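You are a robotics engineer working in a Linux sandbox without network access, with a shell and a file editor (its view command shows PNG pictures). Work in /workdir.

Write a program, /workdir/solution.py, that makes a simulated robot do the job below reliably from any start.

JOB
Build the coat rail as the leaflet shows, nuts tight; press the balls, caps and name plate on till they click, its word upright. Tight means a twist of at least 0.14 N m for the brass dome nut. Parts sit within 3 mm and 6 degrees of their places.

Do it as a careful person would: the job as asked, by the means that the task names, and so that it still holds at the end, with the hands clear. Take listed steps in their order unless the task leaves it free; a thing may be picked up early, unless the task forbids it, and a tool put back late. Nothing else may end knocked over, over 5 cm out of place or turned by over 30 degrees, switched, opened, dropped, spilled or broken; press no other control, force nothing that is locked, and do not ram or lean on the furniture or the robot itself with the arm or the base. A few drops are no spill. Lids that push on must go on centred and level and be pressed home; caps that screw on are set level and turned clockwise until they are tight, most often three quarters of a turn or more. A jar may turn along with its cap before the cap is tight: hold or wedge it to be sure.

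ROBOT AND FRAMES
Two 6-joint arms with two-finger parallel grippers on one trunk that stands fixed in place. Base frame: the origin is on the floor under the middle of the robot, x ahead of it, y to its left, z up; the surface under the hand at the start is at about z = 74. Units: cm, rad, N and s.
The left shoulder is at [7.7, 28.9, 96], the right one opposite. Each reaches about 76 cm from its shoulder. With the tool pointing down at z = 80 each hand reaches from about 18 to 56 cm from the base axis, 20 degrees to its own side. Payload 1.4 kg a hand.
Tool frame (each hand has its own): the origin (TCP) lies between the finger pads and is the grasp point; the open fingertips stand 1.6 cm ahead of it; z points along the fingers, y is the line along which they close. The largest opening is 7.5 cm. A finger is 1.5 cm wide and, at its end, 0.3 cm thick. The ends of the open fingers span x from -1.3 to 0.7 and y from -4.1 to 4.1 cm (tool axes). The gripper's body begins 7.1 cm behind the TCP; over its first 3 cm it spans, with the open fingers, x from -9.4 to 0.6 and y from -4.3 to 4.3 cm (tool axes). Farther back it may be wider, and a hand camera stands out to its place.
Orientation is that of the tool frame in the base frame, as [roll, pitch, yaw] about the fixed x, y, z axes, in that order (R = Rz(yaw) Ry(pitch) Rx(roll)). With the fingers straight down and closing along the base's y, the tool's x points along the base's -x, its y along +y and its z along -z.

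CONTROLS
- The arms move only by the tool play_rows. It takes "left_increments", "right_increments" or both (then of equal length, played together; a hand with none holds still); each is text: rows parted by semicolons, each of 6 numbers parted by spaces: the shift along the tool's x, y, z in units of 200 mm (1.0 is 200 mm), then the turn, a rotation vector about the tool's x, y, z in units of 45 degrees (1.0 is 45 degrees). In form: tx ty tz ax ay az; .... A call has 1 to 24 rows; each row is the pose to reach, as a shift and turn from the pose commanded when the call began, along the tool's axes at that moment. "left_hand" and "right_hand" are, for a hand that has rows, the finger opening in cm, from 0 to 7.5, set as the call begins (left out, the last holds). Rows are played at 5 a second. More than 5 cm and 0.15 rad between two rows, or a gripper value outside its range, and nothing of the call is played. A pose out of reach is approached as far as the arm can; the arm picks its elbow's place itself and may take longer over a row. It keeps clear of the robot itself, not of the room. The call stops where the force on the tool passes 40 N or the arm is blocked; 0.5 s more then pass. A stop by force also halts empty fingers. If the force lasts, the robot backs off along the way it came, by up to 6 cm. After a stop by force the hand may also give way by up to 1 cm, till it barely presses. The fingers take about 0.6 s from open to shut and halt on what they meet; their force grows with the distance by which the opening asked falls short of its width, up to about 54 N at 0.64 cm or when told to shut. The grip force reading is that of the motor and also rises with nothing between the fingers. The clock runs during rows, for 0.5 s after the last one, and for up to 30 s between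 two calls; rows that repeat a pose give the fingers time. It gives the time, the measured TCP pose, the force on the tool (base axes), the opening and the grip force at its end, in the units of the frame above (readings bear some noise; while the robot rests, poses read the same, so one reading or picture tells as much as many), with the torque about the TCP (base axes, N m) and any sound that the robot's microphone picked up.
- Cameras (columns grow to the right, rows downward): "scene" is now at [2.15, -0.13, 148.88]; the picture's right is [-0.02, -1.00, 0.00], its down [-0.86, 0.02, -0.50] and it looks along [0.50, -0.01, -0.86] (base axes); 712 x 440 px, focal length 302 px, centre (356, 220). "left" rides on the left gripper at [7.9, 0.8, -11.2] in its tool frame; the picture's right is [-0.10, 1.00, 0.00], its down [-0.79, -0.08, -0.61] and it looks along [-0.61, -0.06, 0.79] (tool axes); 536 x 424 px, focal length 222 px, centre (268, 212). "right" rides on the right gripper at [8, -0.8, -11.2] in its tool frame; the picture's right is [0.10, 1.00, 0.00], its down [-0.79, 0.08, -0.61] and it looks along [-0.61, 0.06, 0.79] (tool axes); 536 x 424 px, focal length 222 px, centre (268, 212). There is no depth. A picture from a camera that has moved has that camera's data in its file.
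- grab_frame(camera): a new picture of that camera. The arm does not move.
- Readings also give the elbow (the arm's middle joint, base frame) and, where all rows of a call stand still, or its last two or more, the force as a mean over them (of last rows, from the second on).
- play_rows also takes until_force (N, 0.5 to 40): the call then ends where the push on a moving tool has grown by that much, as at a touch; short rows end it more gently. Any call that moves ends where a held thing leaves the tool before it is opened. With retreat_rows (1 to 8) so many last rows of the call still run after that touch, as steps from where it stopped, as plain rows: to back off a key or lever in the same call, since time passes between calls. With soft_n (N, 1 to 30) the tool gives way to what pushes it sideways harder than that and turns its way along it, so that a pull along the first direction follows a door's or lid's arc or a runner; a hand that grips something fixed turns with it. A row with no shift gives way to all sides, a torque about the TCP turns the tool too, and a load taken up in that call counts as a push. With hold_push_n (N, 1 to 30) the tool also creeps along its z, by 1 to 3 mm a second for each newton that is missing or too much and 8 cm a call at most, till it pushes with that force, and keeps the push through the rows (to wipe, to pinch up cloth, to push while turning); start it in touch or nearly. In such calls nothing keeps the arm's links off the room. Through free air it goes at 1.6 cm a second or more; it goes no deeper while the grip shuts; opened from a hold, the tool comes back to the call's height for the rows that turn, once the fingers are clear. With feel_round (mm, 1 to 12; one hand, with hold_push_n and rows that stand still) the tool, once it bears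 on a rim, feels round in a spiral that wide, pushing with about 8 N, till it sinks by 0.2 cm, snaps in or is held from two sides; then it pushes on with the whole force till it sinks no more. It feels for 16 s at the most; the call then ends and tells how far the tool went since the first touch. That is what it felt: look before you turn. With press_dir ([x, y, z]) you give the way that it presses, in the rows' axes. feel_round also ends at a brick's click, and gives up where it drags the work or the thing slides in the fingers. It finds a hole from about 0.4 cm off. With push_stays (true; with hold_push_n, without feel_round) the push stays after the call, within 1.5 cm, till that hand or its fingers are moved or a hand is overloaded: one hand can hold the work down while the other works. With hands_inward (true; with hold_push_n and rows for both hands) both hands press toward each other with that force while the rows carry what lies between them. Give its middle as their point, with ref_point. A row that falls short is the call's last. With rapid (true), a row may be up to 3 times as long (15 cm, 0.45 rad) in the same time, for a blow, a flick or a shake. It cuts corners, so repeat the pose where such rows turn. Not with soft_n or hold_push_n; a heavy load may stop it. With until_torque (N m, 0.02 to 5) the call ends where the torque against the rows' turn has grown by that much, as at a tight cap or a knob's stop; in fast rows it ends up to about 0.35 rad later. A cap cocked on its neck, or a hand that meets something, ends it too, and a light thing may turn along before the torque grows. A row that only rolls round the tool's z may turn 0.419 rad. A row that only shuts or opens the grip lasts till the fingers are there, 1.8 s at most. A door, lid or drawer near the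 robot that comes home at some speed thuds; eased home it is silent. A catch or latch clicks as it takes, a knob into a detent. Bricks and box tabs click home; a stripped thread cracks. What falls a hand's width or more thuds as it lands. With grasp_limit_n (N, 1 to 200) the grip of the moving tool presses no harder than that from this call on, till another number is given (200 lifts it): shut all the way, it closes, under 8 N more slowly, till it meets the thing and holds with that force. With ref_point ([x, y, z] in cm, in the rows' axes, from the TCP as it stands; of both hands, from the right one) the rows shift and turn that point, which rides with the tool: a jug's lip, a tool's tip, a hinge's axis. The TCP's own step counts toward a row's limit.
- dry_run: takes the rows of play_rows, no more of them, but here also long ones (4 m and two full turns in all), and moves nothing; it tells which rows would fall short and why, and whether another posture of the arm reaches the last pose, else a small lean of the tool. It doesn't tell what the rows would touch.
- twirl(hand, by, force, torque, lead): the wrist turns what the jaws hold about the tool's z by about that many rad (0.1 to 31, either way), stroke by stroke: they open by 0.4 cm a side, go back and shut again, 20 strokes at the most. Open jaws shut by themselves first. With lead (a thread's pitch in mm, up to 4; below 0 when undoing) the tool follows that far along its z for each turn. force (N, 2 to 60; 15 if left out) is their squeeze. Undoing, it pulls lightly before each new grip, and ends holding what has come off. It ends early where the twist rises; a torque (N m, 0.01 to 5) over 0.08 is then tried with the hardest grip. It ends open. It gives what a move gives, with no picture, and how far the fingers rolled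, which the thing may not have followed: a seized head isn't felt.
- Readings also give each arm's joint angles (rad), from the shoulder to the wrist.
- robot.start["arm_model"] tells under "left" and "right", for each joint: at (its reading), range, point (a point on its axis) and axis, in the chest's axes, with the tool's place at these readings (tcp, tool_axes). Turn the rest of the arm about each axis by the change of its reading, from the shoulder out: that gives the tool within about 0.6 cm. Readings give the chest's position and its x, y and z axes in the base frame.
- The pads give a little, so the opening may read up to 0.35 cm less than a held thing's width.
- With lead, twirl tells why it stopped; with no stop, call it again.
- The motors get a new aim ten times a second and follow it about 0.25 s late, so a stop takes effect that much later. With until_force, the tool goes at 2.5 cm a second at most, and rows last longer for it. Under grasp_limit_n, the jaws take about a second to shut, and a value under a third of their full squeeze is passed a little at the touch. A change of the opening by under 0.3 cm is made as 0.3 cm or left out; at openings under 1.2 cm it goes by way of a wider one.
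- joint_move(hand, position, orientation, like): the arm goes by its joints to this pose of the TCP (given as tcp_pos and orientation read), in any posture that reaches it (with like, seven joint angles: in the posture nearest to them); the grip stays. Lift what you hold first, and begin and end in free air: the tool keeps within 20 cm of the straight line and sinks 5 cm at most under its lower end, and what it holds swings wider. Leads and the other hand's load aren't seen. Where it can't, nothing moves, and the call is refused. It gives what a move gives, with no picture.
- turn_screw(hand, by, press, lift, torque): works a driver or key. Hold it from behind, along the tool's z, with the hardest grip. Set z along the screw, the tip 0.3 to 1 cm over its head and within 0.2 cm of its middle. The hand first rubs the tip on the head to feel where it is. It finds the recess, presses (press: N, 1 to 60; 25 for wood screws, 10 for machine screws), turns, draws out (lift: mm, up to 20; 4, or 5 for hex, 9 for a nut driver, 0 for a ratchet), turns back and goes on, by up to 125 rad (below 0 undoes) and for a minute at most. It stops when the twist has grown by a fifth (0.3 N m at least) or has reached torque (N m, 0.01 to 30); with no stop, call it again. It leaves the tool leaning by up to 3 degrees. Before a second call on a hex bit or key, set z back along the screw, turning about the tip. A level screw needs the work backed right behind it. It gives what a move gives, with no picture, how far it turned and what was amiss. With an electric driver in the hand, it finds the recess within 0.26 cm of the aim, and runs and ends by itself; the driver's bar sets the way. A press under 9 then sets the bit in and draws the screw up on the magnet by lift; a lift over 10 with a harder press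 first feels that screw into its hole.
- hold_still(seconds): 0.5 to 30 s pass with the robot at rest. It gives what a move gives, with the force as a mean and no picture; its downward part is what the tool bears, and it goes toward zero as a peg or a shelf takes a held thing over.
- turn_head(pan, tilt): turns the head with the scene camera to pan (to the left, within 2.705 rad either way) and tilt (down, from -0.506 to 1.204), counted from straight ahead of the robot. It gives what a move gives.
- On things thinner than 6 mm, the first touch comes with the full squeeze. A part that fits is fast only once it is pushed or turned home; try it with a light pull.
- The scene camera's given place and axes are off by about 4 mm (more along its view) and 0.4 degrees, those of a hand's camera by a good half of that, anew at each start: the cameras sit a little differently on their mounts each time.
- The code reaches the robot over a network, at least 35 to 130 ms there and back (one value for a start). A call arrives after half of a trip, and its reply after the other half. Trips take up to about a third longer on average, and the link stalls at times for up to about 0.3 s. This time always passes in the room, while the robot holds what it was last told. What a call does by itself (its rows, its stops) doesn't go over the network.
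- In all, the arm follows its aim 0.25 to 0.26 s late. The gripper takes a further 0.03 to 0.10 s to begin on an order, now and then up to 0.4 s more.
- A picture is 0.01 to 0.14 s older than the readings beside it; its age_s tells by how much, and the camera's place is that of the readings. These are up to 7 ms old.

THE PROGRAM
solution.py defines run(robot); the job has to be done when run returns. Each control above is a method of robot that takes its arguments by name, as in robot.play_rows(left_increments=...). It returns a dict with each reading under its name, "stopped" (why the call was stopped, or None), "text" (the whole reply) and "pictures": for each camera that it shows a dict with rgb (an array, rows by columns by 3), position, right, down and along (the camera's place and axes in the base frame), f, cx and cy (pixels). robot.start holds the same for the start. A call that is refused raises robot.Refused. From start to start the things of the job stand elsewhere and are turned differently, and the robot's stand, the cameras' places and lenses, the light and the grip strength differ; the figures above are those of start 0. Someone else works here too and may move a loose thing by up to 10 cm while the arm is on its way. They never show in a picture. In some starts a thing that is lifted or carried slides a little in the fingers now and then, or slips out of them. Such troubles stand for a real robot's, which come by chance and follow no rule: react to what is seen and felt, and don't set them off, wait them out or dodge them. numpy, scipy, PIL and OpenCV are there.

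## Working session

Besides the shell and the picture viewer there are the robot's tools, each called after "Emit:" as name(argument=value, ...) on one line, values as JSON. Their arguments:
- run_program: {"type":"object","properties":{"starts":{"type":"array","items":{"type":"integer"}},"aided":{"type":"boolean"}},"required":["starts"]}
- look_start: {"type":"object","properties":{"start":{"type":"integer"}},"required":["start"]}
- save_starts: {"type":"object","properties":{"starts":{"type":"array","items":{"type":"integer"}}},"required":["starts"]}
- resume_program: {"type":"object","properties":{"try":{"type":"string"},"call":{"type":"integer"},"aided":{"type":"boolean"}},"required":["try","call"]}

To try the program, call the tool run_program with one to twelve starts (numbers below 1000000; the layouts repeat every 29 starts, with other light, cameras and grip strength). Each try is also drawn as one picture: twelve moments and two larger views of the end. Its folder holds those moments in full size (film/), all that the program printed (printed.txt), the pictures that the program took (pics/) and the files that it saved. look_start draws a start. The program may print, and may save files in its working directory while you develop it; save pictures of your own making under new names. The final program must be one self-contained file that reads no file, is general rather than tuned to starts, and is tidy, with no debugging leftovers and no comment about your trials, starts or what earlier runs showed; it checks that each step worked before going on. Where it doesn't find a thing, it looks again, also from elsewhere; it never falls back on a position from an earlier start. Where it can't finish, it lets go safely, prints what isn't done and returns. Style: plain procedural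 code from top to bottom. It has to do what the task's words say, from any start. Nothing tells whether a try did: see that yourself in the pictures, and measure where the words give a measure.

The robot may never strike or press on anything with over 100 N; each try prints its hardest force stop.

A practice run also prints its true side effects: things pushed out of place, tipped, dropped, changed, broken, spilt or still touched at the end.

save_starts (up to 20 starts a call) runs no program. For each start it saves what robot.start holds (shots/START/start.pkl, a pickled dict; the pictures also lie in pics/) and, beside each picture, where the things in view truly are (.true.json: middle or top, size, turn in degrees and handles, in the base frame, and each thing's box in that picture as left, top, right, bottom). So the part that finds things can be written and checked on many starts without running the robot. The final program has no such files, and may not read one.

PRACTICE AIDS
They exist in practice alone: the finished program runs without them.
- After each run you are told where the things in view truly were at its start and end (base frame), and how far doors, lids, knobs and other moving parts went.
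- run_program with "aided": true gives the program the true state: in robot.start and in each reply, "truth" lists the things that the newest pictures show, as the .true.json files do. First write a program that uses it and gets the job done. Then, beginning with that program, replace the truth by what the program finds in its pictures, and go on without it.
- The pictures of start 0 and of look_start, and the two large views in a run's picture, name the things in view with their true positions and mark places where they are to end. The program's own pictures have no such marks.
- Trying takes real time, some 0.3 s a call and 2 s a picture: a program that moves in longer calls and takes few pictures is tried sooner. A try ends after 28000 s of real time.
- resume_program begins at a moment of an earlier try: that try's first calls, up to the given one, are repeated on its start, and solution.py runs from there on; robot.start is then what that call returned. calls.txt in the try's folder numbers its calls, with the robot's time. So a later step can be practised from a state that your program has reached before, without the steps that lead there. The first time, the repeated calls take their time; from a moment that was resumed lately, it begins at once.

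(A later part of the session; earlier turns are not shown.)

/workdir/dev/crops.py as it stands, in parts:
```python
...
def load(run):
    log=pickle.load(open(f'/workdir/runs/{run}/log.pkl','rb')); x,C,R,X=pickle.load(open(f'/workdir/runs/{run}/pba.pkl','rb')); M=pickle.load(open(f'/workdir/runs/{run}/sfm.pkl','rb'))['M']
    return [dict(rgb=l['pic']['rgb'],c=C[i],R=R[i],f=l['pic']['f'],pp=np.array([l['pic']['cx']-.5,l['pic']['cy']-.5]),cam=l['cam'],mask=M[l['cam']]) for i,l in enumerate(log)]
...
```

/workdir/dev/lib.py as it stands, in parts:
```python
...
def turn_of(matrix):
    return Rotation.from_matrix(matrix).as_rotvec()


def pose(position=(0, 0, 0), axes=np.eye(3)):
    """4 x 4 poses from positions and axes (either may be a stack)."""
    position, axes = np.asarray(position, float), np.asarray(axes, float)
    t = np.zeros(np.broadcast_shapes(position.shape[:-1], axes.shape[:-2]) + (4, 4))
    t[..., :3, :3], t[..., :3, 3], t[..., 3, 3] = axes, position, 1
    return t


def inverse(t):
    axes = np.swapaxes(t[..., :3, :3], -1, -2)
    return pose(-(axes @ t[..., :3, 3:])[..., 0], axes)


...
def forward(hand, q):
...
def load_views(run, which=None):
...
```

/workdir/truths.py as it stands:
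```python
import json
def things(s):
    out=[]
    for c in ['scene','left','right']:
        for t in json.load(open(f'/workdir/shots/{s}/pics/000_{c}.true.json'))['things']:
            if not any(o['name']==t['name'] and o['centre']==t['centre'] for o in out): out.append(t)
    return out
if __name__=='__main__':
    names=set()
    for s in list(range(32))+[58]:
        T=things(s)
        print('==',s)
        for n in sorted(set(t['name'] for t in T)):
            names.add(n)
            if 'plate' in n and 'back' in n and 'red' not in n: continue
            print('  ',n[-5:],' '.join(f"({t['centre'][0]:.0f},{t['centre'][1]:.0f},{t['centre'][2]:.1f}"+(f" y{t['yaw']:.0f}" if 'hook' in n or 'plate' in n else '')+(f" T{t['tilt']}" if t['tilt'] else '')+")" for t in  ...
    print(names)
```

```bash
cd /workdir; cat runs/027_start3/log.txt | cut -c1-160 | sed 's/; the commanded.*//'
```

```text
[5 16] [0, 0, 0, 0, 0, 0] True True [ 0.001  0.012 -0.012  0.018  0.002 -0.001] [-0.242 -0.1   -0.445] [-2.8 -0.3 -0.1]
[7 18] [0, 0, 0, 0, 0, 0] True True [-0.001  0.014 -0.025  0.02   0.     0.   ] [-0.032 -0.08  -0.145] [1.9 0.4 0. ]
[9 21] [0, 0, 0, 0, 0.324, 0] True True [ 0.    -0.005  0.004  0.     0.002 -0.   ] [-0.014 -0.044  0.173] [ 0.4 -0.3  0.6]
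[11 24] [0, 0, 0, 0, 0, 0.5] True True [-0.     0.002 -0.005  0.006  0.002  0.003] [-0.036 -0.041 -0.016] [ 2.3  1.  -0.5]
[13 27] [0, 0, 0, 0, 0.324, 0.5] True True [-0.001  0.031 -0.039  0.042 -0.001  0.001] [-0.417 -0.249 -0.862] [ 3.5  1.6 -0.8]
[15 30] [0, 0, 0, 0, 0.6, 0] True True [ 0.001  0.001 -0.002  0.004 -0.001 -0.   ] [-0.063  0.029 -0.046] [2.7 1.4 0.7]
[17 34] [0, 0, 0, 0, 0, -0.6] True True [ 0.    -0.006  0.01  -0.006  0.006  0.005] [ 0.013 -0.092  0.053] [-0.3 -0.8  0.2]
[19 37] [0, -0.1, 0.2, -0.1, 0, 0] True True [ 0.001  0.007 -0.014  0.006  0.    -0.007] [0.085 0.102 0.017] [-1.3 -0.5  0. ]
[21 40] [0, -0.2, 0.4, -0.2, 0, 0] True True [-0.    -0.005  0.006 -0.007 -0.001  0.001] [0.048 0.012 0.143] [ 1.   0.1 -0.5]
[23 44] [0, -0.3, 0, 0, 0, 0] True True [ 0.001  0.022 -0.038  0.031  0.003  0.001] [-0.059 -0.013 -0.325] [3.3 1.9 1. ]
[25 47] [0, 0, 0, -0.4, 0, 0] True True [-0.001 -0.012  0.022 -0.028 -0.003  0.003] [0.139 0.075 0.332] [-5.3 -3.  -0.9]
[27 51] [0, -0.1, 0, 0.4, 0, 0] True True [-0.    -0.015  0.032 -0.018  0.002  0.001] [-0.089 -0.073 -0.106] [ 2.6  1.  -0.3]
[29 55] [0.3, 0, 0, 0, 0, 0] True True [-0.002 -0.006  0.009 -0.005 -0.004  0.001] [ 0.004 -0.04   0.065] [ 0.4  0.5 -0.6]
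[31 61] [-0.3, -0.1, 0, 0, 0, 0] True True [ 0.002  0.015 -0.025  0.019  0.004  0.001] [-0.051  0.048 -0.222] [3.3 0.1 0.6]
[31 61] END cpu 1 real 44
```

```bash
cd /workdir
ls runs/025_start3/pics | tail -4; cd dev; export OMP_NUM_THREADS=1; cat > t23.py <<'E'
from dv import *
import json
for run in ('025_start3','025_start1'):
    V=[v for v in load_views(run) if v.camera=='left']; R=[]
    for v in V:
        j=json.load(open(v.file[:-4]+'.json'))
        G=pose(j['position'],np.c_[j['right'],j['down'],j['along']]); T=forward('left',v.q)
        R.append(np.r_[(inverse(T)@G)[:3,3],turn_of((inverse(T)@G)[:3,:3]),j.get('age_s',0)])
    R=np.array(R); print(run,np.median(R,0),R.std(0),np.abs(R-np.median(R,0)).max(0)); print(j)
E
python t23.py
```

```text
501_left.json
501_left.png
504_scene.json
504_scene.png
025_start3 [  8.083   0.856 -11.213  -0.496  -0.547   1.6     0.103] [0.09  0.099 0.048 0.001 0.001 0.001 0.01 ] [0.316 0.273 0.13  0.006 0.004 0.004 0.017]
{'position': [53.14, 44.14, 92.01], 'right': [0.9993, 0.0285, 0.0233], 'down': [0.0017, -0.6691, 0.7432], 'along': [0.0368, -0.7426, -0.6688], 'f': 222.2, 'cx': 268.0, 'cy': 212.0, 'age_s': 0.101}
025_start1 [  7.952   0.888 -11.188  -0.497  -0.547   1.601   0.032] [0.093 0.063 0.048 0.001 0.001 0.001 0.01 ] [0.176 0.19  0.139 0.003 0.002 0.001 0.017]
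{'position': [51.18, 31.9, 89.08], 'right': [-0.812, 0.5235, -0.2579], 'down': [0.0464, 0.4984, 0.8657], 'along': [0.5818, 0.691, -0.429], 'f': 222.2, 'cx': 268.0, 'cy': 212.0, 'age_s': 0.032}
```

```bash
cd /workdir; ls dev; wc -l dev/m*.py; cat dev/build.sh
```

```text
big0.pkl
build.sh
crops.py
d_head.py
dv.py
e1.py
e2.py
e3.py
e4.py
e5.py
e6.py
fit.py
k0.py
lib.py
m1_base.py
m1b_shapes.py
m2_vision.py
m3_calib.py
m4_colour.py
m5_fit.py
m6_scene.py
m7_space.py
m8_examine.py
m90_plan.py
m91_handle.py
m92_seat.py
m93_run.py
ortho.py
pba.py
sfm.py
shp.py
sv.py
t1.py
t10.py
t11.py
t12.py
t13.py
t14.py
t15.py
t16.py
t17.py
t18.py
t19.py
t2.py
t20.py
t21.py
t22.py
t23.py
t3.py
t4.py
t5.py
t6.py
t7.py
t8.py
t9.py
x0.py
x1.py
x2.py
x3.py
x4.py
x5.py
y1.py
y2.py
y3.py
y4.py
y5.py
y6.py
  279 dev/m1_base.py
   82 dev/m1b_shapes.py
   69 dev/m2_vision.py
  152 dev/m3_calib.py
   43 dev/m4_colour.py
  113 dev/m5_fit.py
  217 dev/m6_scene.py
  233 dev/m7_space.py
  126 dev/m8_examine.py
  185 dev/m90_plan.py
  198 dev/m91_handle.py
  188 dev/m92_seat.py
   36 dev/m93_run.py
 1921 total
#!/bin/bash
# build.sh main.py : dev build with harness
cd /workdir/dev; cat m[0-9]*.py d_head.py $1 > /workdir/solution.py; cat m[0-9]*.py d_head.py > lib.py
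```

```bash
cd /workdir/dev; cat m1_base.py m1b_shapes.py
```

```text
"""Builds the coat rail: back plates, hooks, nuts, balls, caps and name plate.

The arms' readings are off by millimetres and degrees, so the program first
calibrates both arms from their own cameras.  Every part is then found with
the head camera, measured with a hand camera just before it is taken, turned
upright on the table where need be, fitted by feel and checked by sight.
Lengths are in cm, angles in rad, forces in N.
"""
from types import SimpleNamespace

import cv2
import numpy as np
from scipy import sparse
from scipy.optimize import least_squares, minimize
from scipy.spatial.transform import Rotation

cv2.setNumThreads(1)

# Everything that the program knows about the robot and the table.
W = SimpleNamespace()

TABLE = 74.0
UP = np.array([0.0, 0.0, 1.0])
SIDE = {"left": 1, "right": -1}


class Trouble(Exception):
    """A step did not work."""


# ---------------------------------------------------------------- geometry

def rot(axis, angle):
    """Rotation matrices about a coordinate axis."""
    angle = np.asarray(angle, float)
    i, j = (axis + 1) % 3, (axis + 2) % 3
    m = np.zeros(angle.shape + (3, 3))
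    m[..., axis, axis] = 1
    m[..., i, i] = m[..., j, j] = np.cos(angle)
    m[..., j, i] = np.sin(angle)
    m[..., i, j] = -m[..., j, i]
    return m


def turn(vector):
    return Rotation.from_rotvec(vector).as_matrix()


def turn_of(matrix):
    return Rotation.from_matrix(matrix).as_rotvec()


def pose(position=(0, 0, 0), axes=np.eye(3)):
    """4 x 4 poses from positions and axes (either may be a stack)."""
    position, axes = np.asarray(position, float), np.asarray(axes, float)
    t = np.zeros(np.broadcast_shapes(position.shape[:-1], axes.shape[:-2]) + (4, 4))
    t[..., :3, :3], t[..., :3, 3], t[..., 3, 3] = axes, position, 1
    return t


def inverse(t):
    axes = np.swapaxes(t[..., :3, :3], -1, -2)
    return pose(-(axes @ t[..., :3, 3:])[..., 0], axes)


def apply(t, points):
    """Points of a pose's own frame, in the outer frame."""
    points = np.asarray(points, float)
    if points.ndim == 1:
        return t[..., :3, :3] @ points + t[..., :3, 3]
    return points @ np.swapaxes(t[..., :3, :3], -1, -2) + t[..., None, :3, 3]


def shifted(t, by):
    """A pose moved along the base axes."""
    return pose(t[..., :3, 3] + by, t[..., :3, :3])


def unit(v):
    return v / (np.linalg.norm(v, axis=-1, keepdims=True) + 1e-12)


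def wrap(angle):
    return (angle + np.pi) % (2 * np.pi) - np.pi


def yaw_of(t):
    return np.arctan2(t[..., 1, 0], t[..., 0, 0])


def pointing(yaw, pitch=0.0, lean=0.0):
    """Tool axes: fingers down, facing yaw, pitched that way and leant sideways."""
    return rot(2, yaw) @ rot(1, -np.asarray(pitch)) @ rot(0, lean) @ np.diag([-1.0, 1, -1])


# -------------------------------------------------------------- kinematics
# Joints: azimuth, shoulder, elbow, wrist pitch, wrist lean, wrist roll.

UPPER_ARM, FOREARM, WRIST, HAND = 26.4, np.array([-6, 0, 24.5]), 7.4, np.array([4.4, 0, 16.63])
LOWEST = np.array([-2.4, -0.7, 0.4, -1.5, -1.2, -2.0])
HIGHEST = np.array([2.4, 1.9, 2.5, 1.5, 1.2, 2.0])
# Where a hand's camera sits in the tool frame, before calibration.
MOUNT = {"left": pose([7.95, 0.78, -11.21], turn([-0.4965, -0.548, 1.6012])),
         "right": pose([7.95, -0.78, -11.21], turn([-0.533, -0.4838, 1.415]))}


def arm_base(hand):
    return np.array([6.0, 30.0 * SIDE[hand], 96.0])


def forward(hand, q):
    axes = rot(2, q[..., 0])
    p = arm_base(hand) + axes @ [2.0, 0, 0]
    for joint, link in ((1, UPPER_ARM * UP), (2, FOREARM), (3, WRIST * UP)):
        axes = axes @ rot(1, q[..., joint])
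        p = p + axes @ link
    axes = axes @ rot(0, q[..., 4]) @ rot(2, q[..., 5])
    return pose(p + axes @ HAND, axes)


def backward(hand, t):
    """Joint angles for tool poses; the elbow reads 0 where they are out of reach."""
    w = apply(t, -HAND) - arm_base(hand)
    azimuth = np.arctan2(w[..., 1], w[..., 0])
    m = rot(2, -azimuth) @ t[..., :3, :3]
    pitch = np.arctan2(m[..., 0, 2], m[..., 2, 2]) % (2 * np.pi)
    x = np.hypot(w[..., 0], w[..., 1]) - 2 - WRIST * np.sin(pitch)
    z = w[..., 2] - WRIST * np.cos(pitch)
    fore = np.linalg.norm(FOREARM)
    cosine = (x * x + z * z - UPPER_ARM ** 2 - fore ** 2) / (2 * UPPER_ARM * fore)
    bend = np.arccos(np.clip(cosine, -1, 1))
    shoulder = np.arctan2(x, z) - np.arctan2(fore * np.sin(bend), UPPER_ARM + fore * np.cos(bend))
    elbow = bend + np.arctan2(-FOREARM[0], FOREARM[2])
    return np.stack([azimuth, shoulder, np.where(cosine < 1, elbow, 0), pitch - shoulder - elbow,
                     -np.arcsin(np.clip(m[..., 1, 2], -1, 1)),
                     np.arctan2(m[..., 1, 0], m[..., 1, 1])], -1)


def sag(q):
    """How far the links hang beyond their motors under their own weight."""
    upper, fore, wrist = np.moveaxis(np.cumsum(q[..., 1:4], -1), -1, 0)
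    ahead = (rot(1, wrist) @ rot(0, q[..., 4]))[..., 2]
    load4 = 0.73 * np.sin(wrist) + 0.71 * ahead[..., 0]
    load3 = load4 + 4.57 * np.sin(fore) - 1.12 * np.cos(fore)
    load = np.stack([0 * upper, load3 + 7.75 * np.sin(upper), load3, load4,
                     -0.71 * ahead[..., 1] * np.cos(wrist), 0 * upper], -1)
    return np.radians(load * [0, 0.04, 0.045, 0.31, 0.57, 0]
                      + np.tanh(20 * load) * [0, 0.18, 0.08, 0.105, 0.055, 0])


def footing(hand, errors):
    """How an arm's base is out of place.

    An arm's errors are 6 joint offsets, the shift and turn of its camera, and
    the shift and tilt of its base.  The readings make up for most of the shift
    that the wrist's pitch offset gives the tool."""
    shift = errors[12:15] + [22 * errors[3], 0, -0.1]
    return pose(arm_base(hand) + shift, rot(0, errors[15]) @ rot(1, errors[16] - 0.01)) @ pose(-arm_base(hand))


def true_pose(hand, q, errors=None):
    """The tool's true pose at these motor angles."""
    errors = W.errors[hand] if errors is None else errors
    return footing(hand, errors) @ forward(hand, q + errors[:6] + sag(q))


def mount(hand, errors=None):
    errors = W.errors[hand] if errors is None else errors
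    return shifted(MOUNT[hand] @ pose(axes=turn(errors[9:12])), errors[6:9])


def motors_for(hand, t):
    q = backward(hand, inverse(footing(hand, W.errors[hand])) @ t) - W.errors[hand][:6]
    return q - sag(q)


def joint_room(q):
    """The least distance of the joints from their ends; below 0 is out of reach."""
    return np.minimum(q - LOWEST, HIGHEST - q).min(-1)


def read_pose(hand):
    axes = Rotation.from_euler("xyz", W.reply[hand + "_orientation"]).as_matrix()
    return pose(W.reply[hand + "_tcp_pos"], axes)


def motors(hand):
    return backward(hand, read_pose(hand))


def tool(hand):
    return true_pose(hand, motors(hand))


def force(hand):
    return np.array(W.reply[hand + "_contact_force"], float)


def gap(hand):
    return W.reply[hand + "_finger_gap"]


# ------------------------------------------------------------------ motion

def steps_between(poses):
    """Shift and turn from each pose of a path to the next."""
    shift = np.linalg.norm(np.diff(poses[:, :3, 3], axis=0), axis=1)
    return shift, Rotation.from_matrix((inverse(poses[:-1]) @ poses[1:])[:, :3, :3]).magnitude()


def line(start, end, step=1.0, swing=0.1):
    """Poses on the straight way from one to the other, without the first."""
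    shift, spin = end[:3, 3] - start[:3, 3], turn_of(end[:3, :3] @ start[:3, :3].T)
    n = int(max(np.linalg.norm(shift) / step, np.linalg.norm(spin) / swing) + 0.999) or 1
    part = np.arange(1, n + 1)[:, None] / n
    return pose(start[:3, 3] + part * shift, turn(part * spin) @ start[:3, :3])


def play(hand, path, opening=None, free=True, **options):
    """Plays true tool poses as rows.  Returns whether all of them were played.

    W.aim holds the pose that the motors were last told.  After a move through
    free air it is drawn toward the reading, so that repeating a pose closes in
    on it."""
    rows = forward(hand, motors_for(hand, np.asarray(path)))
    shift, spin = steps_between(np.concatenate([W.aim[hand][None], rows]))
    most = 0.44 if options.get("rapid") else 0.145
    if shift.max() > 4.8 or spin.max() > most:
        ends = zip([W.aim[hand]] + list(rows), rows)
        rows = np.concatenate([line(a, b, 4.8, most) for a, b in ends])
    if opening is not None:
        options[hand + "_hand"] = float(np.clip(opening, 0, 7.5))
    for first in range(0, len(rows), 24):
        batch = rows[first:first + 24]
        local = inverse(W.aim[hand]) @ batch
        numbers = np.c_[local[:, :3, 3] / 20, turn_of(local[:, :3, :3]) / (np.pi / 4)]
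        options[hand + "_increments"] = ";".join(" ".join("%.5f" % x for x in row) for row in numbers)
        W.reply = W.robot.play_rows(**options)
        options.pop(hand + "_hand", None)
        if W.reply["stopped"] or "out of reach" in W.reply["text"]:
            W.aim[hand] = read_pose(hand)
            return False
        W.aim[hand] = batch[-1]
    if free:
        reading = read_pose(hand)
        spin = turn_of(reading[:3, :3] @ W.aim[hand][:3, :3].T)
        W.aim[hand] = pose((W.aim[hand][:3, 3] + reading[:3, 3]) / 2, turn(spin / 2) @ W.aim[hand][:3, :3])
    return True


def aimed(hand):
    """The true pose that the hand was last sent to."""
    return true_pose(hand, backward(hand, W.aim[hand]))


def settle(hand, target, within=0.06, point=(0, 0, 0), tries=6):
    """Repeats a pose in free air till a point of the tool rests that near its place."""
    for _ in range(tries):
        if np.linalg.norm((apply(tool(hand), point) - apply(target, point)) * [1, 1, 0.6]) < within:
            break
        play(hand, [target])


def parking(hand):
    """A pose that leaves the head's view free.  A wall stands close on the right."""
    yaw, out = (1.6, 32) if hand == "left" else (-0.45, 22)
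    return pose(arm_base(hand) + rot(2, yaw) @ [out, 0, 2], pointing(yaw, 0.1))


def begin(robot):
    W.robot, W.reply = robot, robot.start
    W.errors = {hand: np.zeros(17) for hand in SIDE}
    W.aim = {hand: read_pose(hand) for hand in SIDE}
    W.head_error = np.zeros(6)
    W.parts, W.fitted, W.held, W.working = [], [], None, None
    # What was taken for a part from afar, but was none.
    W.mirages = []
    # After a mishap, choices are varied at random by this whim.
    W.rng, W.whim = np.random.default_rng(0), 0.0


# ------------------------------------------------------------------ shapes
# A shape is a list of convex pieces, each given by its corners.

def lathe(profile, at=(0, 0, 0), n=20):
    """A round piece from its (radius, height) profile."""
    around = np.linspace(0, 2 * np.pi, n, endpoint=False)
    return np.array([(r * np.cos(a), r * np.sin(a), z) for r, z in profile for a in around]) + at


def slab(half_x, half_y, low, high, radius=0.0, at=(0, 0, 0)):
    """A box whose upright edges are rounded."""
    corner = lathe([(radius, low), (radius, high)], n=16 if radius else 1)
    return np.concatenate([corner + [sx * (half_x - radius), sy * (half_y - radius), 0]
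                           for sx in (1, -1) for sy in (1, -1)]) + at


def tube(spine, radius):
    """Pieces of a round rod that bends in the xz plane."""
    spine = np.asarray(spine, float)
    along = np.gradient(spine, axis=0)
    rings = [lathe([(radius, 0)], n=12) @ rot(1, np.arctan2(d[0], d[2])).T + p for p, d in zip(spine, along)]
    return [np.r_[a, b] for a, b in zip(rings, rings[1:])]


# A finger, level by level from its tip: z, least x, thickness.  Its other edge runs along FINGER_EDGE.
FINGER = np.array([[1.6, -0.9, 0.2], [1.2, -1.3, 0.27], [0, -2.2, 0.5], [-1.2, -3.2, 0.9], [-2.6, -4.5, 1.5],
                   [-3.8, -6.0, 2.2], [-4.8, -8.0, 2.8], [-5.5, -9.4, 3.3], [-7.0, -9.4, 3.3]])
FINGER_EDGE = 0.7


def finger_shape(opening):
    levels = [np.array([(x, opening / 2 + y, z) for x in (least, FINGER_EDGE) for y in (0, thick)])
              for z, least, thick in FINGER]
    return [np.r_[a, b] * [1, side, 1] for a, b in zip(levels, levels[1:]) for side in (1, -1)]


# Every part's frame has its origin on the underside, and in the finished rail
# the rail's axes: x away from the robot, y along the rail, z up.
HOOK_TIP = np.array([-4.28, 0, 6.0])
HOOK_SPINE = [(-4.05, 0, 0.58), (-4.85, 0, 0.58), (-5.46, 0, 0.85), (-6.04, 0, 1.6), (-6.23, 0, 2.5),
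              (-6.0, 0, 3.4), (-5.38, 0, 4.1), (-4.58, 0, 4.8), (-4.28, 0, 5.45)]
HOOK_PIN = lathe([(0.25, 0), (0.25, 0.75)], HOOK_TIP)
SHAPES = {
    "plate": [slab(3.88, 1.69, 0, 0.4, 0.7)],
    "hook": [slab(3.24, 0.9, 0, 0.43, 0.55, (-1.75, 0, 0)), *tube(HOOK_SPINE, 0.46),
             lathe([(0.46, -0.6), (0.6, -0.15), (0.6, 0)], HOOK_TIP)],
    "nut": [lathe([(1.06, 0), (1.06, 1.07), (0.84, 1.4), (0.27, 1.7)])],
    "ball": [lathe([(0.62, 0), (1.1, 0.43), (1.1, 1.35), (0.9, 1.72), (0.45, 2.0)])],
    "cap": [lathe([(1.03, 0), (1.03, 0.88), (0.78, 1.15)])],
    "name": [slab(1.3, 2.77, 0, 1.0)]}
ROUND = ("nut", "ball", "cap")
MIDDLE = {kind: (np.concatenate(shape).min(0) + np.concatenate(shape).max(0)) / 2 for kind, shape in SHAPES.items()}
# The ways in which a part lies still, the upright one first.
RESTS = {"plate": [np.eye(3)],
         "hook": [np.eye(3), rot(0, 1.65), rot(0, -1.65)],
         "name": [np.eye(3), rot(1, np.pi), rot(1, np.pi / 2), rot(1, -np.pi / 2)],
         **{kind: [np.eye(3), rot(1, np.pi / 2), rot(1, -np.pi / 2), rot(1, np.pi)] for kind in ROUND}}

# The frames of the fixtures lie in the middle of their tops.
RAIL_TOP, STATIONS, SCREWS = 76.6, (14.5, 6.5, -6.5, -14.5), (19.22, -19.22)
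STUD_X, PIN_X, SCREW_X = 1.71, -0.69, -0.09
STUD = lathe([(0.29, 0), (0.29, 1.38), (0.21, 1.48)])
PIN = lathe([(0.21, 0), (0.21, 0.88), (0.13, 0.98)])
SCREW = lathe([(0.52, 0), (0.52, 0.41)])
CLIP = slab(0.55, 1.94, 0, 0.3)
STEEL = ([STUD + [STUD_X, y, 0] for y in STATIONS] + [PIN + [PIN_X, y, 0] for y in STATIONS]
         + [SCREW + [SCREW_X, y, 0] for y in SCREWS] + [CLIP + [SCREW_X, 0, 0]])
# Half sizes of the table top, the rail's jig, the plates' rack and the caps' peg board.
TOP, JIG, RACK, BOARD = (41.5, 80.0), (6.7, 23.0), (4.0, 14.7), (10.65, 8.05)
FIXTURES = {
    "table": [slab(*TOP, -9, 0), slab(90, 5, -9, 90, at=(0, -85.5, 0))],
    "rail": [slab(5, 21.15, -3, 0), slab(*JIG, -3, -2), slab(4, 22.8, -3, -0.6),
             *(slab(6.7, 3.5, -3, -0.6, at=(0, y, 0)) for y in (16.9, -16.9)), *STEEL],
    "rack": [slab(*RACK, -1, 0), *(slab(0.38, 14.5, -1, 0.9, at=(x, 0, 0)) for x in (2.45, -2.45))],
    "board": [slab(*BOARD, -1, 0), *(slab(0.6, 0.6, -1, 1.0, at=(5.35 * x, 5.35 * y, 0))
                                     for x in (-1.5, -0.5, 0.5, 1.5) for y in (-1, 0, 1))]}
# The leaflet leans back from its lower edge.
SHEET = np.array([[0, 21, 0], [0, -21, 0], [14.85, -21, 25.7], [14.85, 21, 25.7]])
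# The platform that the arms stand on, and the robot's trunk, in the base frame.
BODY = [slab(18, 44, 60, 89.5, at=(-2, 0, 0)), slab(16, 44, 60, 110, at=(-3, 0, 0))]
```

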